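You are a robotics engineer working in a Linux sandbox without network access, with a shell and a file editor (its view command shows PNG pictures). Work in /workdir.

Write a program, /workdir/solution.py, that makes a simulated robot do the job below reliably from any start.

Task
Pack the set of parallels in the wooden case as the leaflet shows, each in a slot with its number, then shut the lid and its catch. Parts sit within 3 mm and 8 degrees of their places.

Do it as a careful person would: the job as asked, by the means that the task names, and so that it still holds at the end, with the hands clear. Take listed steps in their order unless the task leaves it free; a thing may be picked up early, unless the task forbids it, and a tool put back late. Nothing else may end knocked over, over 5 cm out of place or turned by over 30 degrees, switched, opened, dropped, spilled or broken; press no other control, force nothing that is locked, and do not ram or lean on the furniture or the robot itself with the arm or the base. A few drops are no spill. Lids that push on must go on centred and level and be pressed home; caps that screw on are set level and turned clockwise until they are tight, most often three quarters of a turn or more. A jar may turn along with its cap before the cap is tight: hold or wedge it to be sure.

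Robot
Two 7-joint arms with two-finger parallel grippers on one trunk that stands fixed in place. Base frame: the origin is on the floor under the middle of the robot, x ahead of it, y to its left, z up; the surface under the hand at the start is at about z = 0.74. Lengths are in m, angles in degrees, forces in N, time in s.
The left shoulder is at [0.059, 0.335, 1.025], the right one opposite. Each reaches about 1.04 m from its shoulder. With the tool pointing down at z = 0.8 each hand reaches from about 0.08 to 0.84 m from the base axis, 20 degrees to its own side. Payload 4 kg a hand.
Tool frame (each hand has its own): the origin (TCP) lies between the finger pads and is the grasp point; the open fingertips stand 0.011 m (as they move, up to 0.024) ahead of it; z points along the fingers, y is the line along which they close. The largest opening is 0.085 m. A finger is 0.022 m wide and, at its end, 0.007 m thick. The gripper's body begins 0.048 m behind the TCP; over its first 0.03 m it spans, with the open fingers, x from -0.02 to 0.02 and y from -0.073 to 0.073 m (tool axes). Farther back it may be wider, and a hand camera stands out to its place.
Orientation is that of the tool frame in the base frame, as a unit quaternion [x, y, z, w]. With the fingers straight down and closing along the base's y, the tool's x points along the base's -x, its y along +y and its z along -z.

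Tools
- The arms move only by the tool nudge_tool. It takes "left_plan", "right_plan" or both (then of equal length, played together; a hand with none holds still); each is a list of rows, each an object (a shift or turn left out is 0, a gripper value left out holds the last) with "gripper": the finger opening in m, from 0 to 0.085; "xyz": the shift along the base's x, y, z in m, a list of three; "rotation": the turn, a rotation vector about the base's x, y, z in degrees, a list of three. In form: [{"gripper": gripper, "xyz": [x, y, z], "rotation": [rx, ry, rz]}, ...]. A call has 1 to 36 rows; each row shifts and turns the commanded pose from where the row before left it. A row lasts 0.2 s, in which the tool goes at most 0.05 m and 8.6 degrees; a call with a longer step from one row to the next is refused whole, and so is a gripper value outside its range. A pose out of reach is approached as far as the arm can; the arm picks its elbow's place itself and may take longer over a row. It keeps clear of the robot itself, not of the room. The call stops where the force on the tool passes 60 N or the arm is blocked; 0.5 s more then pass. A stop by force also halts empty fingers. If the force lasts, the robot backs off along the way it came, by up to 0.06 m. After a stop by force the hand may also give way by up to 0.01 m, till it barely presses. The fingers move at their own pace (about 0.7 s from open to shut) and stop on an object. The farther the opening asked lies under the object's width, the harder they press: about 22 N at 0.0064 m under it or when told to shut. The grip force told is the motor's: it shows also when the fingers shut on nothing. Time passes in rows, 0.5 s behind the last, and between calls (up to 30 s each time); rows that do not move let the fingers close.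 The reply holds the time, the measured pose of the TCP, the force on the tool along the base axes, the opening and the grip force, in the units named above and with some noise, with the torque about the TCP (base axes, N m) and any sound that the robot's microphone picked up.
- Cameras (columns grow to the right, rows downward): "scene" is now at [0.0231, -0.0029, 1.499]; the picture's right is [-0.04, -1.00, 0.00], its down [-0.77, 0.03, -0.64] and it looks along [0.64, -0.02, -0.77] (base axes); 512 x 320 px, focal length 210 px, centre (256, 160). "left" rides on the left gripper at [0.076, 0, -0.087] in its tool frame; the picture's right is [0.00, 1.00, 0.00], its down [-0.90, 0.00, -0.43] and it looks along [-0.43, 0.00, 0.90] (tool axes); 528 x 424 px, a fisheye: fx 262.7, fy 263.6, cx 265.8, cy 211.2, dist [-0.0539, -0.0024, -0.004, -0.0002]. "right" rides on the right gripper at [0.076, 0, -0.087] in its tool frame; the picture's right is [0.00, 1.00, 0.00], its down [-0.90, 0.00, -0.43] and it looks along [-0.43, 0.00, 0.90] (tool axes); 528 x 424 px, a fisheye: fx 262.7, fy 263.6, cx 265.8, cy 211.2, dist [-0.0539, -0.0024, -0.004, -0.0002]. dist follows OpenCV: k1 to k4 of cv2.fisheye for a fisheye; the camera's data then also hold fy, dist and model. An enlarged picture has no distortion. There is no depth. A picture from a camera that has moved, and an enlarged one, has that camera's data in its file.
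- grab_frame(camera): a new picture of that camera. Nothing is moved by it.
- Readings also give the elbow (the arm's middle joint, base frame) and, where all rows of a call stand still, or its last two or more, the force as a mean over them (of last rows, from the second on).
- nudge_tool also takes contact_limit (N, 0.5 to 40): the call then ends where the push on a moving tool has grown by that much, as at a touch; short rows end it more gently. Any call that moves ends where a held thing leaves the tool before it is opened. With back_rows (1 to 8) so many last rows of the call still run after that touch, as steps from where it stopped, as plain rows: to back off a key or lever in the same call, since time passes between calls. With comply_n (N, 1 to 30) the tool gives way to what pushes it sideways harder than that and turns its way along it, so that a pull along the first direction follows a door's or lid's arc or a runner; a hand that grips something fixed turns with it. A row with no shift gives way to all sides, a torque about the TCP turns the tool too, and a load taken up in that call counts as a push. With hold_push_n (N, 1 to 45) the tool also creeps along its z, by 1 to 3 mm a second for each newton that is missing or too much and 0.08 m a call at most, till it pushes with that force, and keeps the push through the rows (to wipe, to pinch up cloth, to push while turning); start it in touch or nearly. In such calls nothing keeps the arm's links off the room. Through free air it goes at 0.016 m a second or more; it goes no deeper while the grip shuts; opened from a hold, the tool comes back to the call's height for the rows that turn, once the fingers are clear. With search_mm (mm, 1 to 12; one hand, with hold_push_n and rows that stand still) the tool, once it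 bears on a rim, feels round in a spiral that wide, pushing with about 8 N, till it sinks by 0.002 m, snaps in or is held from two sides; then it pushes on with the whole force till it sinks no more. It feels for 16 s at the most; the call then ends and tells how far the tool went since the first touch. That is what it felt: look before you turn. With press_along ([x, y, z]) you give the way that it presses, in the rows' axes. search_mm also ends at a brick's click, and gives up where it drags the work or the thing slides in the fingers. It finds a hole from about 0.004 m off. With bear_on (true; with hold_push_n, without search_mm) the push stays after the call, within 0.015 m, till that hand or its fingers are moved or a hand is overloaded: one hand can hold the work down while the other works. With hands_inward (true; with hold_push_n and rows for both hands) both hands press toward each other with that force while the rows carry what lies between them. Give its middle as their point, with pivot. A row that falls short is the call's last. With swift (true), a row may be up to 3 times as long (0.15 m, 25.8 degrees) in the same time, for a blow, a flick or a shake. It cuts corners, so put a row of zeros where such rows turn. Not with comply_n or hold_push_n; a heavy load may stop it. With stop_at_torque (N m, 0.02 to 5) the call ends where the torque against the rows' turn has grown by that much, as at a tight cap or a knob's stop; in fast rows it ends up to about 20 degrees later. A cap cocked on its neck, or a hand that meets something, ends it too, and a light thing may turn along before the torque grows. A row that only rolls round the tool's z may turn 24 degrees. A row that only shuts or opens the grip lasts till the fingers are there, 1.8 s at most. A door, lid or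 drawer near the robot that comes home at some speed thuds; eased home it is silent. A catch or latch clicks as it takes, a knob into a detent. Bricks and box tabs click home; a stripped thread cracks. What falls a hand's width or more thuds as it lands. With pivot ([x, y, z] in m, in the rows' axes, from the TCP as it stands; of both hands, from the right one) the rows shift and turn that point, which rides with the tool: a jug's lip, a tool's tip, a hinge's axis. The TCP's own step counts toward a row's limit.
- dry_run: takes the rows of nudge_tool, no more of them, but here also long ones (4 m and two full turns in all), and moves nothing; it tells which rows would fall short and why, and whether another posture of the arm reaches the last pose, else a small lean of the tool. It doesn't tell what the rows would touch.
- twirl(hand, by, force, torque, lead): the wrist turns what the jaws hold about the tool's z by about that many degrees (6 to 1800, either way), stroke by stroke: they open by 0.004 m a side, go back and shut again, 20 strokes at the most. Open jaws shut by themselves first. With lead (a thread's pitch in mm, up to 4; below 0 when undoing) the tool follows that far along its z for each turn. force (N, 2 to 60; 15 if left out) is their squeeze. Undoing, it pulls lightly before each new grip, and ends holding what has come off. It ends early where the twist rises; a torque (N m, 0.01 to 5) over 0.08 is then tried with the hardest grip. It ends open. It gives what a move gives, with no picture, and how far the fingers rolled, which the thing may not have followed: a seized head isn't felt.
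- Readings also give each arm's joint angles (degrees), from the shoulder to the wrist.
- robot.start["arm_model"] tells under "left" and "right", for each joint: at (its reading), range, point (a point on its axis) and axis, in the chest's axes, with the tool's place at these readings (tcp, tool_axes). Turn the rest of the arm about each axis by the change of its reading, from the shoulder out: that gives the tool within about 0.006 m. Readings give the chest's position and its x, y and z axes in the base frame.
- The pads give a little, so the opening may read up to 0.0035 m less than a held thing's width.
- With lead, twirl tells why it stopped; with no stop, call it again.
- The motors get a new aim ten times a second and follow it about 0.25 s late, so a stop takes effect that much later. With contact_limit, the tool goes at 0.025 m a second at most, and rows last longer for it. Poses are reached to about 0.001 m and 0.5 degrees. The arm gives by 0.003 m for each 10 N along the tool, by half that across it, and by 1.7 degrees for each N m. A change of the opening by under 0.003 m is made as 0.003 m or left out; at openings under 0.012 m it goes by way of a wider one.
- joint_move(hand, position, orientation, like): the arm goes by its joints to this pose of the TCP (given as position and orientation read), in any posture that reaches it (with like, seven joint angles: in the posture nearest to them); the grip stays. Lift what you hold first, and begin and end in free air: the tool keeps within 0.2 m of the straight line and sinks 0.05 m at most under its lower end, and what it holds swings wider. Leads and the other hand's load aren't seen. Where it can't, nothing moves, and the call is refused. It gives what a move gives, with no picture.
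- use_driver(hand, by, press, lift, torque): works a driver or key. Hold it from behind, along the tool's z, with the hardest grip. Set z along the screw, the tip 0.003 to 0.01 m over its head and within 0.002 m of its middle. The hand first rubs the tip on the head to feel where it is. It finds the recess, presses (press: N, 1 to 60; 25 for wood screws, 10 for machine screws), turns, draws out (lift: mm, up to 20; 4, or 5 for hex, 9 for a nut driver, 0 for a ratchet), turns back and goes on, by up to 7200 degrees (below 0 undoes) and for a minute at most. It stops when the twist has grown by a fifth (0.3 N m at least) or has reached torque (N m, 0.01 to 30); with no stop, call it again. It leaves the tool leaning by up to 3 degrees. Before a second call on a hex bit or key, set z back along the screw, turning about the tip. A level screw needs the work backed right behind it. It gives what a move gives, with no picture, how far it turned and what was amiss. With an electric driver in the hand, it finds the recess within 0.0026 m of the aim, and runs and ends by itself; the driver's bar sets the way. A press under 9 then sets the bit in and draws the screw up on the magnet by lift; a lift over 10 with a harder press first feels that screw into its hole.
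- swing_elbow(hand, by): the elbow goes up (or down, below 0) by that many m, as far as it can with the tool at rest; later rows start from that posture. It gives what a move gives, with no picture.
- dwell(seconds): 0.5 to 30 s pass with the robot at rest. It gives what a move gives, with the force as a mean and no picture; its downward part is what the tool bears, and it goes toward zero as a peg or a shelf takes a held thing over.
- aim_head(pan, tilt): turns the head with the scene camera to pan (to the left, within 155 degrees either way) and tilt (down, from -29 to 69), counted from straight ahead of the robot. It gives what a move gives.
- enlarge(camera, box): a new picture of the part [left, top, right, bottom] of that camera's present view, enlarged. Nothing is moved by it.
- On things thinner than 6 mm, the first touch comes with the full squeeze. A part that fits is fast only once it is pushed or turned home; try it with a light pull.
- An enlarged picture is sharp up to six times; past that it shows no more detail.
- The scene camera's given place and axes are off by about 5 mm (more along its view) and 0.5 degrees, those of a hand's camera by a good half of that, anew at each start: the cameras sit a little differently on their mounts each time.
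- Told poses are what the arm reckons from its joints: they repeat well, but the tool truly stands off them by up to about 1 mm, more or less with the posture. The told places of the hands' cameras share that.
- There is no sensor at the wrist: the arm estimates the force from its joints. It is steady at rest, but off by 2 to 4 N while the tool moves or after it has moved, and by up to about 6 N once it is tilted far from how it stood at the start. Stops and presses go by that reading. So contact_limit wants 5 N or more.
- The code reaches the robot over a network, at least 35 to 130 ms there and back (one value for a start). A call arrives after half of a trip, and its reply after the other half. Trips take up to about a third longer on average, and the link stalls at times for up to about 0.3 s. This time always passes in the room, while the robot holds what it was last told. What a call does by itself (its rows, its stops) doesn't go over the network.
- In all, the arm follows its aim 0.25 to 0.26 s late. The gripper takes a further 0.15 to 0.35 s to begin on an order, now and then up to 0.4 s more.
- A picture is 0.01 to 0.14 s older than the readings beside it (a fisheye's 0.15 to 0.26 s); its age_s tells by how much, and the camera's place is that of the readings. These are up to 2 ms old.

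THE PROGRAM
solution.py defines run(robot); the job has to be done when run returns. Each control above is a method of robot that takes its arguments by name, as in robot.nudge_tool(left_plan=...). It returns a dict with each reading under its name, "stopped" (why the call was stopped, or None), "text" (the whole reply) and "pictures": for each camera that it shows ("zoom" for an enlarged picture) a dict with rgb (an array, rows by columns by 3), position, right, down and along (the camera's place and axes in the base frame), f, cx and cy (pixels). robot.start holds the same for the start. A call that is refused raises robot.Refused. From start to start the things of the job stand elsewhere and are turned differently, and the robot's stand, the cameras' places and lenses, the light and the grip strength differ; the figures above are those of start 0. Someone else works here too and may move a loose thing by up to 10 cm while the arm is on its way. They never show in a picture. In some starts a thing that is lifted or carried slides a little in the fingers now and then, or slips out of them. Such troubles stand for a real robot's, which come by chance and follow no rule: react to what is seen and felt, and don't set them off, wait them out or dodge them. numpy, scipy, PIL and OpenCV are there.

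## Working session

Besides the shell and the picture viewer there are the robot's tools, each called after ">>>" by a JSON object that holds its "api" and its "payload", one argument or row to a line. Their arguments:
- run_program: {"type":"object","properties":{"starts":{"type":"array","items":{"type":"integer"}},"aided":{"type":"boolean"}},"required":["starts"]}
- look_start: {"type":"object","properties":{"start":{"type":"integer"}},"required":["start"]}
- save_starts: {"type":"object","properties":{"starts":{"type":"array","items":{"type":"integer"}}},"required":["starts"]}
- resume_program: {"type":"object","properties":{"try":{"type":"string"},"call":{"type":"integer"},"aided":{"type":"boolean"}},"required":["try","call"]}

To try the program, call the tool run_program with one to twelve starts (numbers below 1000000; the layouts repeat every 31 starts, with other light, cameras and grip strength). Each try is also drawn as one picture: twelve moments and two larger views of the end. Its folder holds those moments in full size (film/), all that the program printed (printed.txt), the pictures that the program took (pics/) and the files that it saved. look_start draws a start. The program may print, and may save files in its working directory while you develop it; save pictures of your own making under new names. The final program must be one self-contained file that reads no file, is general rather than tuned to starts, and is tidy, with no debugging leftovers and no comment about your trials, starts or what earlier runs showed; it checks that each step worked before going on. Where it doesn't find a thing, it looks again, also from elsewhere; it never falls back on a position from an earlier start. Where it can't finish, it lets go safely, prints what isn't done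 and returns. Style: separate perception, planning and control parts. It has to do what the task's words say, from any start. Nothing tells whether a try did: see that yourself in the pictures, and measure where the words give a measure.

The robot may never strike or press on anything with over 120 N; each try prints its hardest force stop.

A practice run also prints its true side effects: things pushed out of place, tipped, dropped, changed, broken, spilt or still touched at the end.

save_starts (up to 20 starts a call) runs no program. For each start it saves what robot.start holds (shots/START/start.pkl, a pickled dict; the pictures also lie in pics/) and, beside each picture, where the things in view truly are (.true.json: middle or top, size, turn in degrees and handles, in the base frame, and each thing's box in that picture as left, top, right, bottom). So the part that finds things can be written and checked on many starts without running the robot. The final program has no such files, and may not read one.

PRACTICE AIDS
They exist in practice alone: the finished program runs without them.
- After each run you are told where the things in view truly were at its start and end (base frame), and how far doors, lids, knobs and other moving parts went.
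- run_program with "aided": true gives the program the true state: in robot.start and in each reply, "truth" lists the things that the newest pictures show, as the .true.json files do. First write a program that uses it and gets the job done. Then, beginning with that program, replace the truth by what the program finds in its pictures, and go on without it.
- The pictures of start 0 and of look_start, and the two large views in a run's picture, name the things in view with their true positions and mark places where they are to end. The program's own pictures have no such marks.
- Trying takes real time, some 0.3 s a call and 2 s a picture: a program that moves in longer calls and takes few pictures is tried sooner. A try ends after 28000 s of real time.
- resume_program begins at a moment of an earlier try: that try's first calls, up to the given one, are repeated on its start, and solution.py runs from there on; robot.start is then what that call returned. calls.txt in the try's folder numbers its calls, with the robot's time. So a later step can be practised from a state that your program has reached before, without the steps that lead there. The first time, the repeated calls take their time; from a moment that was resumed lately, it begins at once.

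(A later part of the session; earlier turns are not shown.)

```bash
cd /workdir && cp -r src old_src_047 && python3 dev/final.py && diff runs/039_start*/solution.py final/solution.py 2>/dev/null | head -5; diff $(ls -d runs/039_* | head -1)/solution.py final/solution.py; grep -n "log(\|show(" final/solution.py; awk 'length>112' final/solution.py | head
```

```text
2826 lines
unused __call__
unused __matmul__
235c235
<     tries: int = 0          # how often a hand has set out for it
---
>     tries: int = 0          # how often a hand has set out for it in vain where it lies
737a738,739
>     if frame is seat and kind in PARALLELS.values():
>         return seat if clear > 0.5 and fit_seated_top(view, seat, screens)[1] > 0.6 else None
741,742c743,767
< def find_parallels(view, rack):
<     """For each parallel that stands across a rack, its frame and clearness if of each size."""
---
> def fit_top(views, top, freedom, screens):
>     """The frame of a parallel's top face near the given one, and how clearly it shows there."""
>     kind = PARALLELS[34]
>     outline = trace(sides(rectangle(*np.array(kind.top) / 2 - kind.bevel)), 12)
>     frame, support = fit_outline(views, [outline] * len(views), top, freedom, screens)
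>     return frame, support.mean()
> 
> 
> def fit_seated_top(view, top, screens):
>     """The same for a parallel that stands in a slot."""
>     return fit_top([view], top, leeway(0.5, 1.8, 0.2, 0, 0.05, 0.2), screens)
> 
> 
> def lower_in_seat(view, bench, part):
>     """The loose part that stands in a packed parallel's stead, if the top there shows too low; or None."""
>     kinds = [kind for kind in PARALLELS.values() if kind.height < part.kind.height and bench.free_seats(kind)]
>     screens = bench.screens(without=part)
>     fits = [(*fit_seated_top(view, part.frame.shifted((kind.height - part.kind.height) * UP), screens), kind)
>             for kind in [part.kind] + kinds]
>     frame, clear, kind = max(fits, key=lambda fit: fit[1])
>     return Part(kind, frame, astray=True) if kind is not part.kind and clear > 0.6 else None
> 
> 
> def tops_across(view, rack):
>     """Frames on the sight lines to the bright bars that a picture shows across a rack."""
750d774
<     outline, found = trace(sides(rectangle(*np.array(kind.top) / 2)), 12), []
754,760c778,795
<         fits = []
<         for kind in PARALLELS.values():
<             top = Frame(view.at_height(places.point(column, row), RACK_FLOOR_Z + kind.height), around.R)
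<             frame, support = fit_outline([view], [outline], top, leeway(2, 0.6, 0, 0, 0, 0.7))
<             fits.append((frame, support.mean()))
<         if max(clear for _, clear in fits) > 0.45:
<             found.append(fits)
---
>         yield Frame(places.point(column, row), around.R)
> 
> 
> def find_parallels(views, rack, bench):
>     """For each new parallel that stands across a rack, its frame and clearness if of each size."""
>     screens, found = bench.lid_boxes(), []
>     taken = [part.frame.p for part in bench.loose(*PARALLELS.values())]
>     for view, bar in ((view, bar) for view in views for bar in tops_across(view, rack)):
>         seeing = [other for other in views if other.shows(bar.p, screens)]
>         if seeing and all(np.abs(bar.local(place)[:2] * [0.3, 1]).max() > 14 * MM for place in taken):
>             tops = {size: Frame(view.at_height(bar.p, RACK_FLOOR_Z + size * MM), bar.R)
>                     for size in (max(SIZES) + 4, *SIZES, min(SIZES) - 4)}
>             fits = {size: fit_top(seeing, top, leeway(4, 0.6, 0, 0, 0, 0.7), screens)
>                     for size, top in tops.items()}
>             frame, clear = max(fits.values(), key=lambda fit: fit[1])
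>             if clear > 0.45:
>                 found.append(fits)
>                 taken.append(frame.p)
764,768c799,818
< def name_parallels(found):
<     """The parts that best explain such fits, with at most a pair of each size."""
<     clear = np.array([[clear for _, clear in fits] for fits in found]).reshape(-1, len(SIZES))
<     rows, columns = linear_sum_assignment(np.repeat(clear, 2, axis=1), maximize=True)
<     return [Part(PARALLELS[SIZES[k]], found[row][k][0]) for row, k in zip(rows, columns // 2)]
---
> def seeming_size(fits):
>     """The height in mm around which such fits are clearest."""
>     clear = np.array([fit[1] for fit in fits.values()])
>     return np.average(list(fits), weights=np.maximum(clear - clear.max() + 0.15, 0))
> 
> 
> def name_parallels(racks, bench):
>     """The parts that best explain the fits in some racks, of those that the bench lacks.
> 
>     The parallels of one rack may all seem too high or too low by the same few millimetres.
>     """
>     sizes = [size for size, kind in PARALLELS.items() for _ in range(len(kind.seats) - bench.count(kind))]
>     found, namings = [fits for rack in racks for fits in rack], []
>     for errors in itertools.product(np.arange(-3, 3.1, 0.5), repeat=len(racks)):
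>         seen = [seeming_size(fits) - error for rack, error in zip(racks, errors) for fits in rack]
>         misses = np.log1p(np.subtract.outer(seen, sizes) ** 2)
>         pairs = linear_sum_assignment(misses)
>         namings.append((misses[pairs].sum() + 0.15 * np.sum(np.square(errors)), pairs))
>     _, pairs = min(namings, key=lambda naming: naming[0])
>     return [Part(PARALLELS[sizes[k]], found[row][sizes[k]][0]) for row, k in zip(*pairs)]
1005a1056,1066
> def kinship(bench, kind, frame):
>     """A bonus for a block about where one of its kind was, and a penalty where another lost one was.
> 
>     A parallel in a groove looks like a lower one on the groove's edge, so their past must tell.
>     """
>     middle = kind.box(frame).frame.p
>     before = {part.kind for part in bench.former if part.box().distance(middle) < 8 * MM
>               and np.abs(np.diag(part.frame.R.T @ frame.R)).min() > np.cos(30 * DEG)}
>     return 0.1 if kind in before else -0.1 * bool(before & set(bench.missing()))
> 
> 
1015c1076
<         groups = [(0.0, resting_frames(edge, run, kind, solids, floors))
---
>         groups = [resting_frames(edge, run, kind, solids, floors)
1018c1079
<         groups += [(0.1, nudged_frames(part)) for part in bench.former
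---
>         groups += [nudged_frames(part) for part in bench.former
1020,1021c1081,1083
<         for bonus, frames in groups:
<             rates = rate_blocks(clues, kind, frames) if frames else np.zeros(1)
---
>         for frames in filter(None, groups):
>             rates = rate_blocks(clues, kind, frames)
>             guess = frames[rates.argmax()]
1023,1024c1085,1086
<                 guesses.append((rates.max() + bonus, bonus, kind, frames[rates.argmax()]))
<     for _, bonus, kind, guess in sorted(guesses, key=lambda guess: -guess[0])[:6]:
---
>                 guesses.append((rates.max() + kinship(bench, kind, guess), kind, guess))
>     for _, kind, guess in sorted(guesses, key=lambda guess: -guess[0])[:6]:
1029c1091,1092
<             fits.append((rate + bonus + 0.04 * (np.abs(frame.R[2]).max() > 0.9999), kind, frame))
---
>             is_level = np.abs(frame.R[2]).max() > 0.9999
>             fits.append((rate + kinship(bench, kind, frame) + 0.04 * is_level, kind, frame))
1105a1169
>         balls += [[x, s * (g + 25.5), tip - 51, 6] for x in (-6, 6)]
1385c1449,1452
<         self.parts.append(Part(kind, frame, astray=True))
---
>         middle = kind.box(frame).frame.p
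>         tries = next((part.tries for part in reversed(self.former)
>                       if part.kind is kind and np.linalg.norm(part.box().frame.p - middle) < 4 * MM), 0)
>         self.parts.append(Part(kind, frame, astray=True, tries=tries))
1738c1805,1806
<     return [spots[k] for k in np.argsort(costs + np.exp(-room / (25 * MM))) if room[k] > 25 * MM]
---
>     cramped = np.exp(-room / (25 * MM)) + 2 * (room < 25 * MM)
>     return [spots[k] for k in np.argsort(costs + cramped) if room[k] > 8 * MM]
1782c1850
<              + [3 * (frame.p[2] - TABLE_Z) + np.linalg.norm(frame.p - part.frame.p) for frame in frames])
---
>              + [0.1 * bench.hazard(frame.p) + np.linalg.norm(frame.p - part.frame.p) for frame in frames])
1865c1933
<     A stray that a hand has set out for in vain is shoved next.
---
>     A stray that a hand has twice set out for in vain is shoved next.
1868c1936
<              if part.tries < 2 and np.all(np.abs(bench.case.local(part.box().frame.p)[:2]) < CASE_HALF)]
---
>              if part.tries < 3 and np.all(np.abs(bench.case.local(part.box().frame.p)[:2]) < CASE_HALF)]
1870c1938
<     strays = [[part] for part in first + rest if part.astray and part.tries != 1]
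---
>     strays = [[part] for part in first + rest if part.astray and part.tries % 3 != 2]
2276,2279c2344,2347
<         """Notes the parallels that stand in the racks."""
<         found = []
<         for rack in self.bench.racks:
<             top, best = rack.shifted(20 * MM * UP), []
---
>         """Notes the parallels that stand in the racks, each rack being seen from at least two places."""
>         bench, found = self.bench, []
>         for rack in bench.racks:
>             top, views, fits = rack.shifted(20 * MM * UP), [], []
2281,2283c2349,2354
<             for view in self.close_views(self.nearest_arm(rack.p), points, eyes_over(top.p, 0.24)):
<                 best = max(best, find_parallels(view, rack), key=len)
<                 if len(best) == len(SIZES):
---
>             eyes = eyes_around(top.p, 0.24, np.outer([1, -1], rack.R[:, 0]), 0.22)
>             eyes += [(eye, cost + 0.15) for eye, cost in eyes_over(top.p, 0.24)]
>             known = sum(rack_box(rack).distance(part.frame.p) < 0.04 for part in bench.loose())
>             for view in self.close_views(self.nearest_arm(rack.p), points, eyes):
>                 views.append(view)
>                 if len(views) > 1 and known + len(fits := find_parallels(views, rack, bench)) >= len(SIZES):
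2285,2286c2356,2357
<             found += best
<         self.bench.parts += name_parallels(found)
---
>             found.append(find_parallels(views, rack, bench) if len(views) == 1 else fits)
>         bench.parts += name_parallels(found, bench)
2490a2562,2571
>     def check_size(self, view, part):
>         """Makes sure that a packed parallel is not of a lower size; else both sizes are told apart anew."""
>         bench, lower = self.bench, lower_in_seat(view, self.bench, part)
>         if lower is not None:
>             mixed = [part] + bench.loose(part.kind, lower.kind)
>             bench.parts = [other for other in bench.parts if other not in mixed] + [lower]
>             bench.former.clear()
>             self.read_racks()
>             raise Trouble(f'a {lower.kind.name} was taken for a {part.kind.name}')
> 
2501,2503d2581
<                 frame = find_at_seat(view, kind, part.frame, bench.screens(without=part)) if found else None
<                 if frame is part.frame:
<                     return
2505a2584,2589
>                     continue
>                 if kind in PARALLELS.values():
>                     self.check_size(view, part)
>                 frame = find_at_seat(view, kind, part.frame, bench.screens(without=part))
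>                 if frame is part.frame:
>                     return
2558a2643
>             part.tries += 1
2576c2661
<         arm.way_out = out
---
>         arm.way_out, move.part.tries = out, 0
276:    rgb = np.log(np.asarray(rgb, np.float32) + 12)
359:        rgb = cv2.GaussianBlur(np.log(self.rgb.astype(np.float32) + 25), (0, 0), 1.1)
397:    return np.log(rgb.mean(axis=-1) + 12.0).astype(np.float32)
500:    light, warmth = brightness(rgb), np.log((rgb[..., 0] + 12) / (rgb[..., 2] + 12))
```

View /workdir/runs/047_start342/film.png

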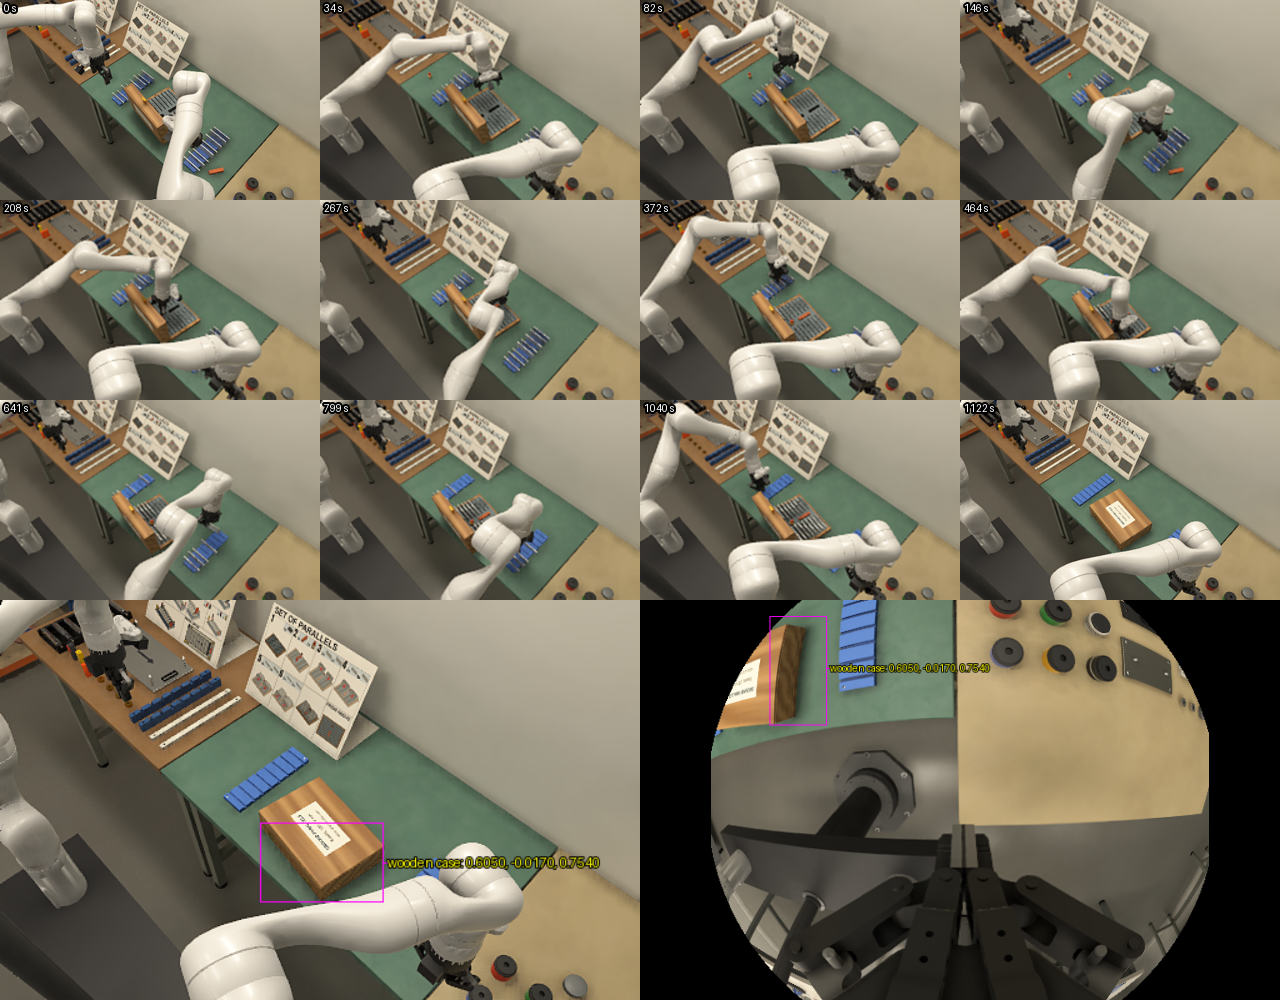

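```bash
cd /workdir && cp final/solution.py solution.py && python3 -m py_compile solution.py && md5sum solution.py
```

```text
dec72a34b463cf47720ee7859cf3e127  solution.py
```

>>> {"api": "run_program", "payload": {
  "starts": [351,352,353,354,355,356,357,358,359,360,361,362]
}}

```text
start 351: the program ran to its end; ended at 1010 s after 449 calls; force stops 0; side effects: none; picture: runs/048_start351/film.png
truly, at the start (base frame, m): wooden case middle [0.684, -0.003, 0.754], turned 165.0 degrees; steel parallel middle [0.486, 0.295, 0.76], turned -90.0 degrees; steel parallel middle [0.518, 0.295, 0.756], turned -90.0 degrees; steel parallel middle [0.55, 0.295, 0.766], turned -90.0 degrees; steel parallel middle [0.582, 0.295, 0.758], turned -90.0 degrees; steel parallel middle [0.614, 0.295, 0.764], turned -90.0 degrees; steel parallel middle [0.646, 0.295, 0.77], turned -90.0 degrees; steel parallel middle [0.678, 0.295, 0.762], turned -90.0 degrees; steel parallel middle [0.71, 0.295, 0.768], turned -90.0 degrees; steel parallel middle [0.486, -0.245, 0.758], turned -90.0 degrees; steel parallel middle [0.518, -0.245, 0.762], turned -90.0 degrees; steel parallel middle [0.55, -0.245, 0.756], turned -90.0 degrees; steel parallel middle [0.582, -0.245, 0.768], turned -90.0 degrees; steel parallel middle [0.614, -0.245, 0.76], turned -90.0 degrees; steel parallel middle [0.646, -0.245, 0.766], turned -90.0 degrees; steel parallel middle [0.678, -0.245, 0.77], turned -90.0 degrees
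truly, at the end (base frame, m): wooden case middle [0.661, -0.003, 0.754], turned 166.0 degrees; steel parallel middle [0.74, 0.01, 0.773], turned -14.0 degrees; steel parallel middle [0.75, 0.053, 0.769], turned -14.0 degrees; steel parallel middle [0.582, -0.02, 0.779], turned -14.0 degrees; steel parallel middle [0.745, 0.031, 0.771], turned -14.0 degrees; steel parallel middle [0.587, 0.001, 0.777], turned -14.0 degrees; steel parallel middle [0.715, -0.098, 0.783], turned -13.0 degrees; steel parallel middle [0.735, -0.011, 0.775], turned -14.0 degrees; steel parallel middle [0.577, -0.041, 0.781], turned -14.0 degrees; deburring stone middle [0.668, 0.022, 0.77], turned 166.0 degrees; light module middle [0.513, -0.5, 0.761], turned -90.0 degrees; light module middle [0.513, -0.59, 0.761], turned -90.0 degrees; light module middle [0.608, -0.5, 0.761], turned -90.0 degrees; light module middle [0.608, -0.59, 0.761], turned -90.0 degrees; terminal housing middle [0.513, -0.68, 0.761], turned -90.0 degrees; guide bar middle [0.603, 0.609, 0.746], turned 0.0 degrees
Trouble: the 46 mm parallel slipped out of the fingers.
Trouble: the 38 mm parallel slipped out of the fingers.

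start 352: the program ran to its end; ended at 900 s after 406 calls; force stops 0; side effects: none; picture: runs/048_start352/film.png
truly, at the start (base frame, m): wooden case middle [0.616, 0.033, 0.754], turned 170.0 degrees; steel parallel middle [0.486, 0.345, 0.76], turned -90.0 degrees; steel parallel middle [0.518, 0.345, 0.756], turned -90.0 degrees; steel parallel middle [0.55, 0.345, 0.766], turned -90.0 degrees; steel parallel middle [0.582, 0.345, 0.758], turned -90.0 degrees; steel parallel middle [0.614, 0.345, 0.764], turned -90.0 degrees; steel parallel middle [0.646, 0.345, 0.77], turned -90.0 degrees; steel parallel middle [0.678, 0.345, 0.762], turned -90.0 degrees; steel parallel middle [0.71, 0.345, 0.768], turned -90.0 degrees; steel parallel middle [0.486, -0.195, 0.758], turned -90.0 degrees; steel parallel middle [0.518, -0.195, 0.762], turned -90.0 degrees; steel parallel middle [0.55, -0.195, 0.756], turned -90.0 degrees; steel parallel middle [0.582, -0.195, 0.768], turned -90.0 degrees; steel parallel middle [0.614, -0.195, 0.76], turned -90.0 degrees; steel parallel middle [0.646, -0.195, 0.766], turned -90.0 degrees; steel parallel middle [0.678, -0.195, 0.77], turned -90.0 degrees
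truly, at the end (base frame, m): wooden case middle [0.616, 0.033, 0.754], turned 170.0 degrees; steel parallel middle [0.694, 0.051, 0.773], turned 170.0 degrees; steel parallel middle [0.703, 0.094, 0.769], turned 170.0 degrees; steel parallel middle [0.538, 0.01, 0.779], turned 170.0 degrees; steel parallel middle [0.699, 0.072, 0.771], turned 170.0 degrees; steel parallel middle [0.542, 0.032, 0.777], turned 170.0 degrees; steel parallel middle [0.677, -0.058, 0.783], turned 170.0 degrees; steel parallel middle [0.692, 0.029, 0.775], turned 170.0 degrees; steel parallel middle [0.535, -0.011, 0.781], turned 170.0 degrees; oil phial middle [0.608, -0.02, 0.782], turned 143.0 degrees; deburring stone middle [0.621, 0.058, 0.77], turned -10.0 degrees; light module middle [0.513, -0.45, 0.761], turned -90.0 degrees; light module middle [0.513, -0.54, 0.761], turned -90.0 degrees; light module middle [0.608, -0.45, 0.761], turned -90.0 degrees; terminal housing middle [0.513, -0.63, 0.761], turned -90.0 degrees; light module middle [0.608, -0.54, 0.761], turned -90.0 degrees

start 353: the program ran to its end; ended at 849 s after 401 calls; force stops 0; side effects: none; picture: runs/048_start353/film.png
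truly, at the start (base frame, m): wooden case middle [0.597, -0.014, 0.754], turned -7.0 degrees; steel parallel middle [0.486, 0.295, 0.76], turned -90.0 degrees; steel parallel middle [0.518, 0.295, 0.756], turned -90.0 degrees; steel parallel middle [0.55, 0.295, 0.766], turned -90.0 degrees; steel parallel middle [0.582, 0.295, 0.758], turned -90.0 degrees; steel parallel middle [0.614, 0.295, 0.764], turned -90.0 degrees; steel parallel middle [0.646, 0.295, 0.77], turned -90.0 degrees; steel parallel middle [0.678, 0.295, 0.762], turned -90.0 degrees; steel parallel middle [0.71, 0.295, 0.768], turned -90.0 degrees; steel parallel middle [0.486, -0.245, 0.758], turned -90.0 degrees; steel parallel middle [0.518, -0.245, 0.762], turned -90.0 degrees; steel parallel middle [0.55, -0.245, 0.756], turned -90.0 degrees; steel parallel middle [0.582, -0.245, 0.768], turned -90.0 degrees; steel parallel middle [0.614, -0.245, 0.76], turned -90.0 degrees; steel parallel middle [0.646, -0.245, 0.766], turned -90.0 degrees; steel parallel middle [0.678, -0.245, 0.77], turned -90.0 degrees
truly, at the end (base frame, m): wooden case middle [0.598, -0.014, 0.754], turned -7.0 degrees; steel parallel middle [0.521, -0.035, 0.773], turned -7.0 degrees; steel parallel middle [0.516, -0.079, 0.769], turned -7.0 degrees; steel parallel middle [0.676, 0.012, 0.779], turned -7.0 degrees; steel parallel middle [0.518, -0.057, 0.771], turned -7.0 degrees; steel parallel middle [0.527, 0.009, 0.777], turned -7.0 degrees; steel parallel middle [0.682, 0.056, 0.783], turned -7.0 degrees; steel parallel middle [0.524, -0.013, 0.775], turned -7.0 degrees; steel parallel middle [0.678, 0.034, 0.781], turned -7.0 degrees; steel parallel middle [0.671, -0.032, 0.775], turned 173.0 degrees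; steel parallel middle [0.662, -0.097, 0.769], turned 173.0 degrees; steel parallel middle [0.532, 0.052, 0.781], turned 173.0 degrees; steel parallel middle [0.668, -0.054, 0.773], turned 173.0 degrees; steel parallel middle [0.529, 0.03, 0.779], turned 173.0 degrees; steel parallel middle [0.535, 0.074, 0.783], turned 173.0 degrees; steel parallel middle [0.672, -0.01, 0.777], turned 173.0 degrees

start 354: the program ran to its end; ended at 901 s after 407 calls; force stops 0; side effects: none; picture: runs/048_start354/film.png
truly, at the start (base frame, m): wooden case middle [0.664, 0.036, 0.754], turned 176.0 degrees; steel parallel middle [0.486, 0.295, 0.76], turned -90.0 degrees; steel parallel middle [0.518, 0.295, 0.756], turned -90.0 degrees; steel parallel middle [0.55, 0.295, 0.766], turned -90.0 degrees; steel parallel middle [0.582, 0.295, 0.758], turned -90.0 degrees; steel parallel middle [0.614, 0.295, 0.764], turned -90.0 degrees; steel parallel middle [0.646, 0.295, 0.77], turned -90.0 degrees; steel parallel middle [0.678, 0.295, 0.762], turned -90.0 degrees; steel parallel middle [0.71, 0.295, 0.768], turned -90.0 degrees; steel parallel middle [0.486, -0.245, 0.758], turned -90.0 degrees; steel parallel middle [0.518, -0.245, 0.762], turned -90.0 degrees; steel parallel middle [0.55, -0.245, 0.756], turned -90.0 degrees; steel parallel middle [0.582, -0.245, 0.768], turned -90.0 degrees; steel parallel middle [0.614, -0.245, 0.76], turned -90.0 degrees; steel parallel middle [0.646, -0.245, 0.766], turned -90.0 degrees; steel parallel middle [0.678, -0.245, 0.77], turned -90.0 degrees
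truly, at the end (base frame, m): wooden case middle [0.664, 0.036, 0.754], turned 176.0 degrees; steel parallel middle [0.741, 0.062, 0.773], turned -4.0 degrees; steel parallel middle [0.744, 0.106, 0.769], turned -4.0 degrees; steel parallel middle [0.589, 0.006, 0.779], turned -4.0 degrees; steel parallel middle [0.742, 0.084, 0.771], turned -4.0 degrees; steel parallel middle [0.737, 0.018, 0.777], turned -4.0 degrees; steel parallel middle [0.586, -0.039, 0.783], turned -4.0 degrees; steel parallel middle [0.739, 0.04, 0.775], turned -4.0 degrees; steel parallel middle [0.588, -0.016, 0.781], turned -4.0 degrees; steel parallel middle [0.734, -0.026, 0.781], turned 176.0 degrees; oil phial middle [0.662, -0.018, 0.782], turned -175.0 degrees; deburring stone middle [0.667, 0.062, 0.77], turned -4.0 degrees; light module middle [0.513, -0.5, 0.761], turned -90.0 degrees; light module middle [0.513, -0.59, 0.761], turned -90.0 degrees; light module middle [0.608, -0.5, 0.761], turned -90.0 degrees; light module middle [0.608, -0.59, 0.761], turned -90.0 degrees

start 355: the program ran to its end; ended at 831 s after 420 calls; force stops 0; side effects: none; picture: runs/048_start355/film.png
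truly, at the start (base frame, m): wooden case middle [0.636, -0.011, 0.754], turned 103.0 degrees; steel parallel middle [0.486, 0.295, 0.76], turned -90.0 degrees; steel parallel middle [0.518, 0.295, 0.756], turned -90.0 degrees; steel parallel middle [0.55, 0.295, 0.766], turned -90.0 degrees; steel parallel middle [0.582, 0.295, 0.758], turned -90.0 degrees; steel parallel middle [0.614, 0.295, 0.764], turned -90.0 degrees; steel parallel middle [0.646, 0.295, 0.77], turned -90.0 degrees; steel parallel middle [0.678, 0.295, 0.762], turned -90.0 degrees; steel parallel middle [0.71, 0.295, 0.768], turned -90.0 degrees; steel parallel middle [0.486, -0.245, 0.758], turned -90.0 degrees; steel parallel middle [0.518, -0.245, 0.762], turned -90.0 degrees; steel parallel middle [0.55, -0.245, 0.756], turned -90.0 degrees; steel parallel middle [0.582, -0.245, 0.768], turned -90.0 degrees; steel parallel middle [0.614, -0.245, 0.76], turned -90.0 degrees; steel parallel middle [0.646, -0.245, 0.766], turned -90.0 degrees; steel parallel middle [0.678, -0.245, 0.77], turned -90.0 degrees
truly, at the end (base frame, m): wooden case middle [0.636, 0.013, 0.754], turned 104.0 degrees; steel parallel middle [0.648, 0.091, 0.773], turned -76.0 degrees; steel parallel middle [0.691, 0.101, 0.769], turned -76.0 degrees; steel parallel middle [0.584, 0.075, 0.779], turned -76.0 degrees; steel parallel middle [0.669, 0.097, 0.771], turned -76.0 degrees; steel parallel middle [0.605, 0.08, 0.777], turned -76.0 degrees; steel parallel middle [0.577, -0.079, 0.783], turned -76.0 degrees; steel parallel middle [0.627, 0.086, 0.775], turned -76.0 degrees; steel parallel middle [0.563, 0.07, 0.781], turned -76.0 degrees; steel parallel middle [0.662, -0.056, 0.775], turned 104.0 degrees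; steel parallel middle [0.726, -0.042, 0.769], turned -76.0 degrees; steel parallel middle [0.598, -0.072, 0.781], turned 104.0 degrees; steel parallel middle [0.683, -0.051, 0.773], turned -76.0 degrees; steel parallel middle [0.619, -0.067, 0.779], turned -76.0 degrees; steel parallel middle [0.541, 0.066, 0.783], turned -76.0 degrees; steel parallel middle [0.641, -0.062, 0.777], turned -76.0 degrees
Trouble: the place of the 18 mm parallel is out of reach.
Trouble: the right arm was stopped on its way.

start 356: the program ran to its end; ended at 954 s after 454 calls; force stops 0; side effects: none; picture: runs/048_start356/film.png
truly, at the start (base frame, m): wooden case middle [0.609, 0.131, 0.754], turned 93.0 degrees; steel parallel middle [0.486, 0.345, 0.76], turned -90.0 degrees; steel parallel middle [0.518, 0.345, 0.756], turned -90.0 degrees; steel parallel middle [0.55, 0.345, 0.766], turned -90.0 degrees; steel parallel middle [0.582, 0.345, 0.758], turned -90.0 degrees; steel parallel middle [0.614, 0.345, 0.764], turned -90.0 degrees; steel parallel middle [0.646, 0.345, 0.77], turned -90.0 degrees; steel parallel middle [0.678, 0.345, 0.762], turned -90.0 degrees; steel parallel middle [0.71, 0.345, 0.768], turned -90.0 degrees; steel parallel middle [0.486, -0.195, 0.758], turned -90.0 degrees; steel parallel middle [0.518, -0.195, 0.762], turned -90.0 degrees; steel parallel middle [0.55, -0.195, 0.756], turned -90.0 degrees; steel parallel middle [0.582, -0.195, 0.768], turned -90.0 degrees; steel parallel middle [0.614, -0.195, 0.76], turned -90.0 degrees; steel parallel middle [0.646, -0.195, 0.766], turned -90.0 degrees; steel parallel middle [0.678, -0.195, 0.77], turned -90.0 degrees
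truly, at the end (base frame, m): wooden case middle [0.562, 0.13, 0.754], turned 93.0 degrees; steel parallel middle [0.589, 0.205, 0.773], turned 93.0 degrees; steel parallel middle [0.633, 0.206, 0.769], turned 93.0 degrees; steel parallel middle [0.523, 0.202, 0.779], turned 93.0 degrees; steel parallel middle [0.611, 0.205, 0.771], turned 93.0 degrees; steel parallel middle [0.545, 0.203, 0.777], turned 93.0 degrees; steel parallel middle [0.486, 0.052, 0.783], turned 93.0 degrees; steel parallel middle [0.573, 0.056, 0.775], turned 93.0 degrees; steel parallel middle [0.501, 0.201, 0.781], turned 92.0 degrees; steel parallel middle [0.618, 0.059, 0.771], turned -87.0 degrees; steel parallel middle [0.567, 0.204, 0.775], turned -87.0 degrees; steel parallel middle [0.64, 0.06, 0.769], turned -87.0 degrees; steel parallel middle [0.508, 0.054, 0.781], turned -87.0 degrees; steel parallel middle [0.596, 0.058, 0.773], turned -87.0 degrees; steel parallel middle [0.53, 0.055, 0.779], turned -87.0 degrees; steel parallel middle [0.479, 0.201, 0.783], turned -88.0 degrees
Trouble: the 30 mm parallel slipped out of the fingers.
Trouble: the 30 mm parallel slipped out of the fingers.

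start 357: the program ran to its end; ended at 857 s after 397 calls; force stops 0; side effects: none; picture: runs/048_start357/film.png
truly, at the start (base frame, m): wooden case middle [0.629, -0.022, 0.754], turned -25.0 degrees; steel parallel middle [0.486, 0.295, 0.76], turned -90.0 degrees; steel parallel middle [0.518, 0.295, 0.756], turned -90.0 degrees; steel parallel middle [0.55, 0.295, 0.766], turned -90.0 degrees; steel parallel middle [0.582, 0.295, 0.758], turned -90.0 degrees; steel parallel middle [0.614, 0.295, 0.764], turned -90.0 degrees; steel parallel middle [0.646, 0.295, 0.77], turned -90.0 degrees; steel parallel middle [0.678, 0.295, 0.762], turned -90.0 degrees; steel parallel middle [0.71, 0.295, 0.768], turned -90.0 degrees; steel parallel middle [0.486, -0.245, 0.758], turned -90.0 degrees; steel parallel middle [0.518, -0.245, 0.762], turned -90.0 degrees; steel parallel middle [0.55, -0.245, 0.756], turned -90.0 degrees; steel parallel middle [0.582, -0.245, 0.768], turned -90.0 degrees; steel parallel middle [0.614, -0.245, 0.76], turned -90.0 degrees; steel parallel middle [0.646, -0.245, 0.766], turned -90.0 degrees; steel parallel middle [0.678, -0.245, 0.77], turned -90.0 degrees
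truly, at the end (base frame, m): wooden case middle [0.629, -0.022, 0.754], turned -25.0 degrees; steel parallel middle [0.55, -0.018, 0.773], turned -25.0 degrees; steel parallel middle [0.531, -0.058, 0.769], turned -25.0 degrees; steel parallel middle [0.711, -0.021, 0.779], turned -25.0 degrees; steel parallel middle [0.54, -0.038, 0.771], turned 155.0 degrees; steel parallel middle [0.568, 0.022, 0.777], turned 155.0 degrees; steel parallel middle [0.73, 0.019, 0.783], turned -25.0 degrees; steel parallel middle [0.559, 0.002, 0.775], turned -25.0 degrees; steel parallel middle [0.72, 0.0, 0.781], turned -25.0 degrees; steel parallel middle [0.692, -0.06, 0.775], turned 155.0 degrees; steel parallel middle [0.665, -0.12, 0.769], turned 155.0 degrees; steel parallel middle [0.587, 0.061, 0.781], turned 155.0 degrees; steel parallel middle [0.684, -0.081, 0.773], turned 155.0 degrees; steel parallel middle [0.578, 0.042, 0.779], turned 155.0 degrees; steel parallel middle [0.596, 0.081, 0.783], turned 155.0 degrees; steel parallel middle [0.703, -0.041, 0.777], turned 155.0 degrees

start 358: the program ran to its end; ended at 895 s after 423 calls; force stops 0; side effects: none; picture: runs/048_start358/film.png
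truly, at the start (base frame, m): wooden case middle [0.704, 0.065, 0.754], turned 28.0 degrees; steel parallel middle [0.486, 0.345, 0.76], turned -90.0 degrees; steel parallel middle [0.518, 0.345, 0.756], turned -90.0 degrees; steel parallel middle [0.55, 0.345, 0.766], turned -90.0 degrees; steel parallel middle [0.582, 0.345, 0.758], turned -90.0 degrees; steel parallel middle [0.614, 0.345, 0.764], turned -90.0 degrees; steel parallel middle [0.646, 0.345, 0.77], turned -90.0 degrees; steel parallel middle [0.678, 0.345, 0.762], turned -90.0 degrees; steel parallel middle [0.71, 0.345, 0.768], turned -90.0 degrees; steel parallel middle [0.486, -0.195, 0.758], turned -90.0 degrees; steel parallel middle [0.518, -0.195, 0.762], turned -90.0 degrees; steel parallel middle [0.55, -0.195, 0.756], turned -90.0 degrees; steel parallel middle [0.582, -0.195, 0.768], turned -90.0 degrees; steel parallel middle [0.614, -0.195, 0.76], turned -90.0 degrees; steel parallel middle [0.646, -0.195, 0.766], turned -90.0 degrees; steel parallel middle [0.678, -0.195, 0.77], turned -90.0 degrees
truly, at the end (base frame, m): wooden case middle [0.682, 0.065, 0.754], turned 26.0 degrees; steel parallel middle [0.763, 0.071, 0.773], turned -154.0 degrees; steel parallel middle [0.65, -0.034, 0.769], turned -154.0 degrees; steel parallel middle [0.734, 0.13, 0.779], turned -154.0 degrees; steel parallel middle [0.64, -0.014, 0.771], turned -154.0 degrees; steel parallel middle [0.621, 0.025, 0.775], turned -154.0 degrees; steel parallel middle [0.781, 0.031, 0.769], turned -154.0 degrees; steel parallel middle [0.591, 0.084, 0.781], turned -154.0 degrees; steel parallel middle [0.63, 0.006, 0.773], turned -154.0 degrees; steel parallel middle [0.601, 0.065, 0.779], turned -154.0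 degrees; steel parallel middle [0.581, 0.104, 0.783], turned -154.0 degrees; steel parallel middle [0.611, 0.045, 0.777], turned -154.0 degrees; deburring stone middle [0.693, 0.043, 0.77], turned -154.0 degrees; light module middle [0.513, -0.45, 0.761], turned -90.0 degrees; light module middle [0.513, -0.54, 0.761], turned -90.0 degrees; terminal housing middle [0.513, -0.63, 0.761], turned -90.0 degrees

start 359: the program ran to its end; ended at 870 s after 403 calls; force stops 0; side effects: none; picture: runs/048_start359/film.png
truly, at the start (base frame, m): wooden case middle [0.638, -0.013, 0.754], turned 179.0 degrees; steel parallel middle [0.486, 0.245, 0.76], turned -90.0 degrees; steel parallel middle [0.518, 0.245, 0.756], turned -90.0 degrees; steel parallel middle [0.55, 0.245, 0.766], turned -90.0 degrees; steel parallel middle [0.582, 0.245, 0.758], turned -90.0 degrees; steel parallel middle [0.614, 0.245, 0.764], turned -90.0 degrees; steel parallel middle [0.646, 0.245, 0.77], turned -90.0 degrees; steel parallel middle [0.678, 0.245, 0.762], turned -90.0 degrees; steel parallel middle [0.71, 0.245, 0.768], turned -90.0 degrees; steel parallel middle [0.486, -0.295, 0.758], turned -90.0 degrees; steel parallel middle [0.518, -0.295, 0.762], turned -90.0 degrees; steel parallel middle [0.55, -0.295, 0.756], turned -90.0 degrees; steel parallel middle [0.582, -0.295, 0.768], turned -90.0 degrees; steel parallel middle [0.614, -0.295, 0.76], turned -90.0 degrees; steel parallel middle [0.646, -0.295, 0.766], turned -90.0 degrees; steel parallel middle [0.678, -0.295, 0.77], turned -90.0 degrees
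truly, at the end (base frame, m): wooden case middle [0.638, -0.013, 0.754], turned 179.0 degrees; steel parallel middle [0.713, 0.016, 0.773], turned -1.0 degrees; steel parallel middle [0.714, 0.06, 0.769], turned -1.0 degrees; steel parallel middle [0.565, -0.048, 0.779], turned -1.0 degrees; steel parallel middle [0.714, 0.039, 0.771], turned -1.0 degrees; steel parallel middle [0.565, -0.026, 0.777], turned -1.0 degrees; steel parallel middle [0.564, -0.092, 0.783], turned -1.0 degrees; steel parallel middle [0.565, -0.003, 0.775], turned -1.0 degrees; steel parallel middle [0.564, -0.069, 0.781], turned -1.0 degrees; oil phial middle [0.638, -0.068, 0.782], turned -132.0 degrees; deburring stone middle [0.639, 0.013, 0.77], turned -1.0 degrees; light module middle [0.513, -0.55, 0.761], turned -90.0 degrees; light module middle [0.513, -0.64, 0.761], turned -90.0 degrees; light module middle [0.608, -0.55, 0.761], turned -90.0 degrees; guide bar middle [0.603, 0.559, 0.746], turned 0.0 degrees; light module middle [0.608, -0.64, 0.761], turned -90.0 degrees

start 360: the program ran to its end; ended at 816 s after 436 calls; force stops 0; side effects: none; picture: runs/048_start360/film.png
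truly, at the start (base frame, m): wooden case middle [0.774, -0.021, 0.754], turned 102.0 degrees; steel parallel middle [0.486, 0.245, 0.76], turned -90.0 degrees; steel parallel middle [0.518, 0.245, 0.756], turned -90.0 degrees; steel parallel middle [0.55, 0.245, 0.766], turned -90.0 degrees; steel parallel middle [0.582, 0.245, 0.758], turned -90.0 degrees; steel parallel middle [0.614, 0.245, 0.764], turned -90.0 degrees; steel parallel middle [0.646, 0.245, 0.77], turned -90.0 degrees; steel parallel middle [0.678, 0.245, 0.762], turned -90.0 degrees; steel parallel middle [0.71, 0.245, 0.768], turned -90.0 degrees; steel parallel middle [0.486, -0.295, 0.758], turned -90.0 degrees; steel parallel middle [0.518, -0.295, 0.762], turned -90.0 degrees; steel parallel middle [0.55, -0.295, 0.756], turned -90.0 degrees; steel parallel middle [0.582, -0.295, 0.768], turned -90.0 degrees; steel parallel middle [0.614, -0.295, 0.76], turned -90.0 degrees; steel parallel middle [0.646, -0.295, 0.766], turned -90.0 degrees; steel parallel middle [0.678, -0.295, 0.77], turned -90.0 degrees
truly, at the end (base frame, m): wooden case middle [0.626, -0.047, 0.754], turned 103.0 degrees; steel parallel middle [0.64, 0.031, 0.773], turned -77.0 degrees; steel parallel middle [0.682, 0.041, 0.769], turned -77.0 degrees; steel parallel middle [0.575, 0.017, 0.779], turned -77.0 degrees; steel parallel middle [0.661, 0.037, 0.771], turned -77.0 degrees; steel parallel middle [0.597, 0.022, 0.777], turned -77.0 degrees; steel parallel middle [0.564, -0.137, 0.783], turned -77.0 degrees; steel parallel middle [0.618, 0.027, 0.775], turned -77.0 degrees; steel parallel middle [0.554, 0.012, 0.781], turned -77.0 degrees; steel parallel middle [0.693, -0.107, 0.771], turned 103.0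 degrees; steel parallel middle [0.65, -0.116, 0.775], turned 103.0 degrees; steel parallel middle [0.715, -0.103, 0.769], turned -77.0 degrees; steel parallel middle [0.532, 0.009, 0.783], turned -77.0 degrees; steel parallel middle [0.629, -0.121, 0.777], turned -77.0 degrees; oil phial middle [0.574, -0.059, 0.782], turned 26.0 degrees; deburring stone middle [0.652, -0.041, 0.77], turned -77.0 degrees

start 361: the program ran to its end; ended at 1473 s after 641 calls; force stops 0; side effects: none; picture: runs/048_start361/film.png
truly, at the start (base frame, m): wooden case middle [0.68, 0.027, 0.754], turned 178.0 degrees; steel parallel middle [0.486, 0.245, 0.76], turned -90.0 degrees; steel parallel middle [0.518, 0.245, 0.756], turned -90.0 degrees; steel parallel middle [0.55, 0.245, 0.766], turned -90.0 degrees; steel parallel middle [0.582, 0.245, 0.758], turned -90.0 degrees; steel parallel middle [0.614, 0.245, 0.764], turned -90.0 degrees; steel parallel middle [0.646, 0.245, 0.77], turned -90.0 degrees; steel parallel middle [0.678, 0.245, 0.762], turned -90.0 degrees; steel parallel middle [0.71, 0.245, 0.768], turned -90.0 degrees; steel parallel middle [0.486, -0.295, 0.758], turned -90.0 degrees; steel parallel middle [0.518, -0.295, 0.762], turned -90.0 degrees; steel parallel middle [0.55, -0.295, 0.756], turned -90.0 degrees; steel parallel middle [0.582, -0.295, 0.768], turned -90.0 degrees; steel parallel middle [0.614, -0.295, 0.76], turned -90.0 degrees; steel parallel middle [0.646, -0.295, 0.766], turned -90.0 degrees; steel parallel middle [0.678, -0.295, 0.77], turned -90.0 degrees
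truly, at the end (base frame, m): wooden case middle [0.68, 0.027, 0.754], turned 178.0 degrees; steel parallel middle [0.755, 0.055, 0.773], turned -2.0 degrees; steel parallel middle [0.758, 0.098, 0.769], turned -2.0 degrees; steel parallel middle [0.606, -0.006, 0.779], turned -2.0 degrees; steel parallel middle [0.756, 0.077, 0.771], turned -2.0 degrees; steel parallel middle [0.755, 0.011, 0.777], turned -2.0 degrees; steel parallel middle [0.604, -0.05, 0.783], turned -2.0 degrees; steel parallel middle [0.754, 0.033, 0.775], turned -2.0 degrees; steel parallel middle [0.605, -0.028, 0.781], turned -2.0 degrees; steel parallel middle [0.609, 0.082, 0.771], turned 178.0 degrees; steel parallel middle [0.608, 0.038, 0.775], turned 178.0 degrees; oil phial middle [0.679, -0.028, 0.782], turned -93.0 degrees; light module middle [0.513, -0.55, 0.761], turned -90.0 degrees; light module middle [0.513, -0.64, 0.761], turned -90.0 degrees; light module middle [0.608, -0.55, 0.761], turned -90.0 degrees; guide bar middle [0.603, 0.559, 0.746], turned 0.0 degrees
Trouble: the oilstone was not found.
Trouble: the oilstone was not found.
Trouble: the 42 mm parallel slipped out of the fingers.
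Trouble: the 42 mm parallel had to be pushed.
Trouble: the 42 mm parallel does not sit right in its place.
Trouble: the 38 mm parallel does not sit right in its place.

start 362: the program ran to its end; ended at 890 s after 411 calls; force stops 0; side effects: none; picture: runs/048_start362/film.png
truly, at the start (base frame, m): wooden case middle [0.578, 0.048, 0.754], turned 175.0 degrees; steel parallel middle [0.486, 0.295, 0.76], turned -90.0 degrees; steel parallel middle [0.518, 0.295, 0.756], turned -90.0 degrees; steel parallel middle [0.55, 0.295, 0.766], turned -90.0 degrees; steel parallel middle [0.582, 0.295, 0.758], turned -90.0 degrees; steel parallel middle [0.614, 0.295, 0.764], turned -90.0 degrees; steel parallel middle [0.646, 0.295, 0.77], turned -90.0 degrees; steel parallel middle [0.678, 0.295, 0.762], turned -90.0 degrees; steel parallel middle [0.71, 0.295, 0.768], turned -90.0 degrees; steel parallel middle [0.486, -0.245, 0.758], turned -90.0 degrees; steel parallel middle [0.518, -0.245, 0.762], turned -90.0 degrees; steel parallel middle [0.55, -0.245, 0.756], turned -90.0 degrees; steel parallel middle [0.582, -0.245, 0.768], turned -90.0 degrees; steel parallel middle [0.614, -0.245, 0.76], turned -90.0 degrees; steel parallel middle [0.646, -0.245, 0.766], turned -90.0 degrees; steel parallel middle [0.678, -0.245, 0.77], turned -90.0 degrees
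truly, at the end (base frame, m): wooden case middle [0.578, 0.048, 0.754], turned 175.0 degrees; steel parallel middle [0.655, 0.072, 0.773], turned -5.0 degrees; steel parallel middle [0.659, 0.115, 0.769], turned -5.0 degrees; steel parallel middle [0.649, 0.006, 0.779], turned -5.0 degrees; steel parallel middle [0.657, 0.094, 0.771], turned -5.0 degrees; steel parallel middle [0.651, 0.028, 0.777], turned -5.0 degrees; steel parallel middle [0.498, -0.025, 0.783], turned -5.0 degrees; steel parallel middle [0.653, 0.05, 0.775], turned -5.0 degrees; steel parallel middle [0.5, -0.003, 0.781], turned -5.0 degrees; steel parallel middle [0.505, 0.063, 0.775], turned 175.0 degrees; steel parallel middle [0.647, -0.016, 0.781], turned -5.0 degrees; oil phial middle [0.574, -0.007, 0.782], turned 105.0 degrees; deburring stone middle [0.58, 0.074, 0.77], turned -5.0 degrees; light module middle [0.513, -0.5, 0.761], turned -90.0 degrees; light module middle [0.513, -0.59, 0.761], turned -90.0 degrees; light module middle [0.608, -0.5, 0.761], turned -90.0 degrees
```

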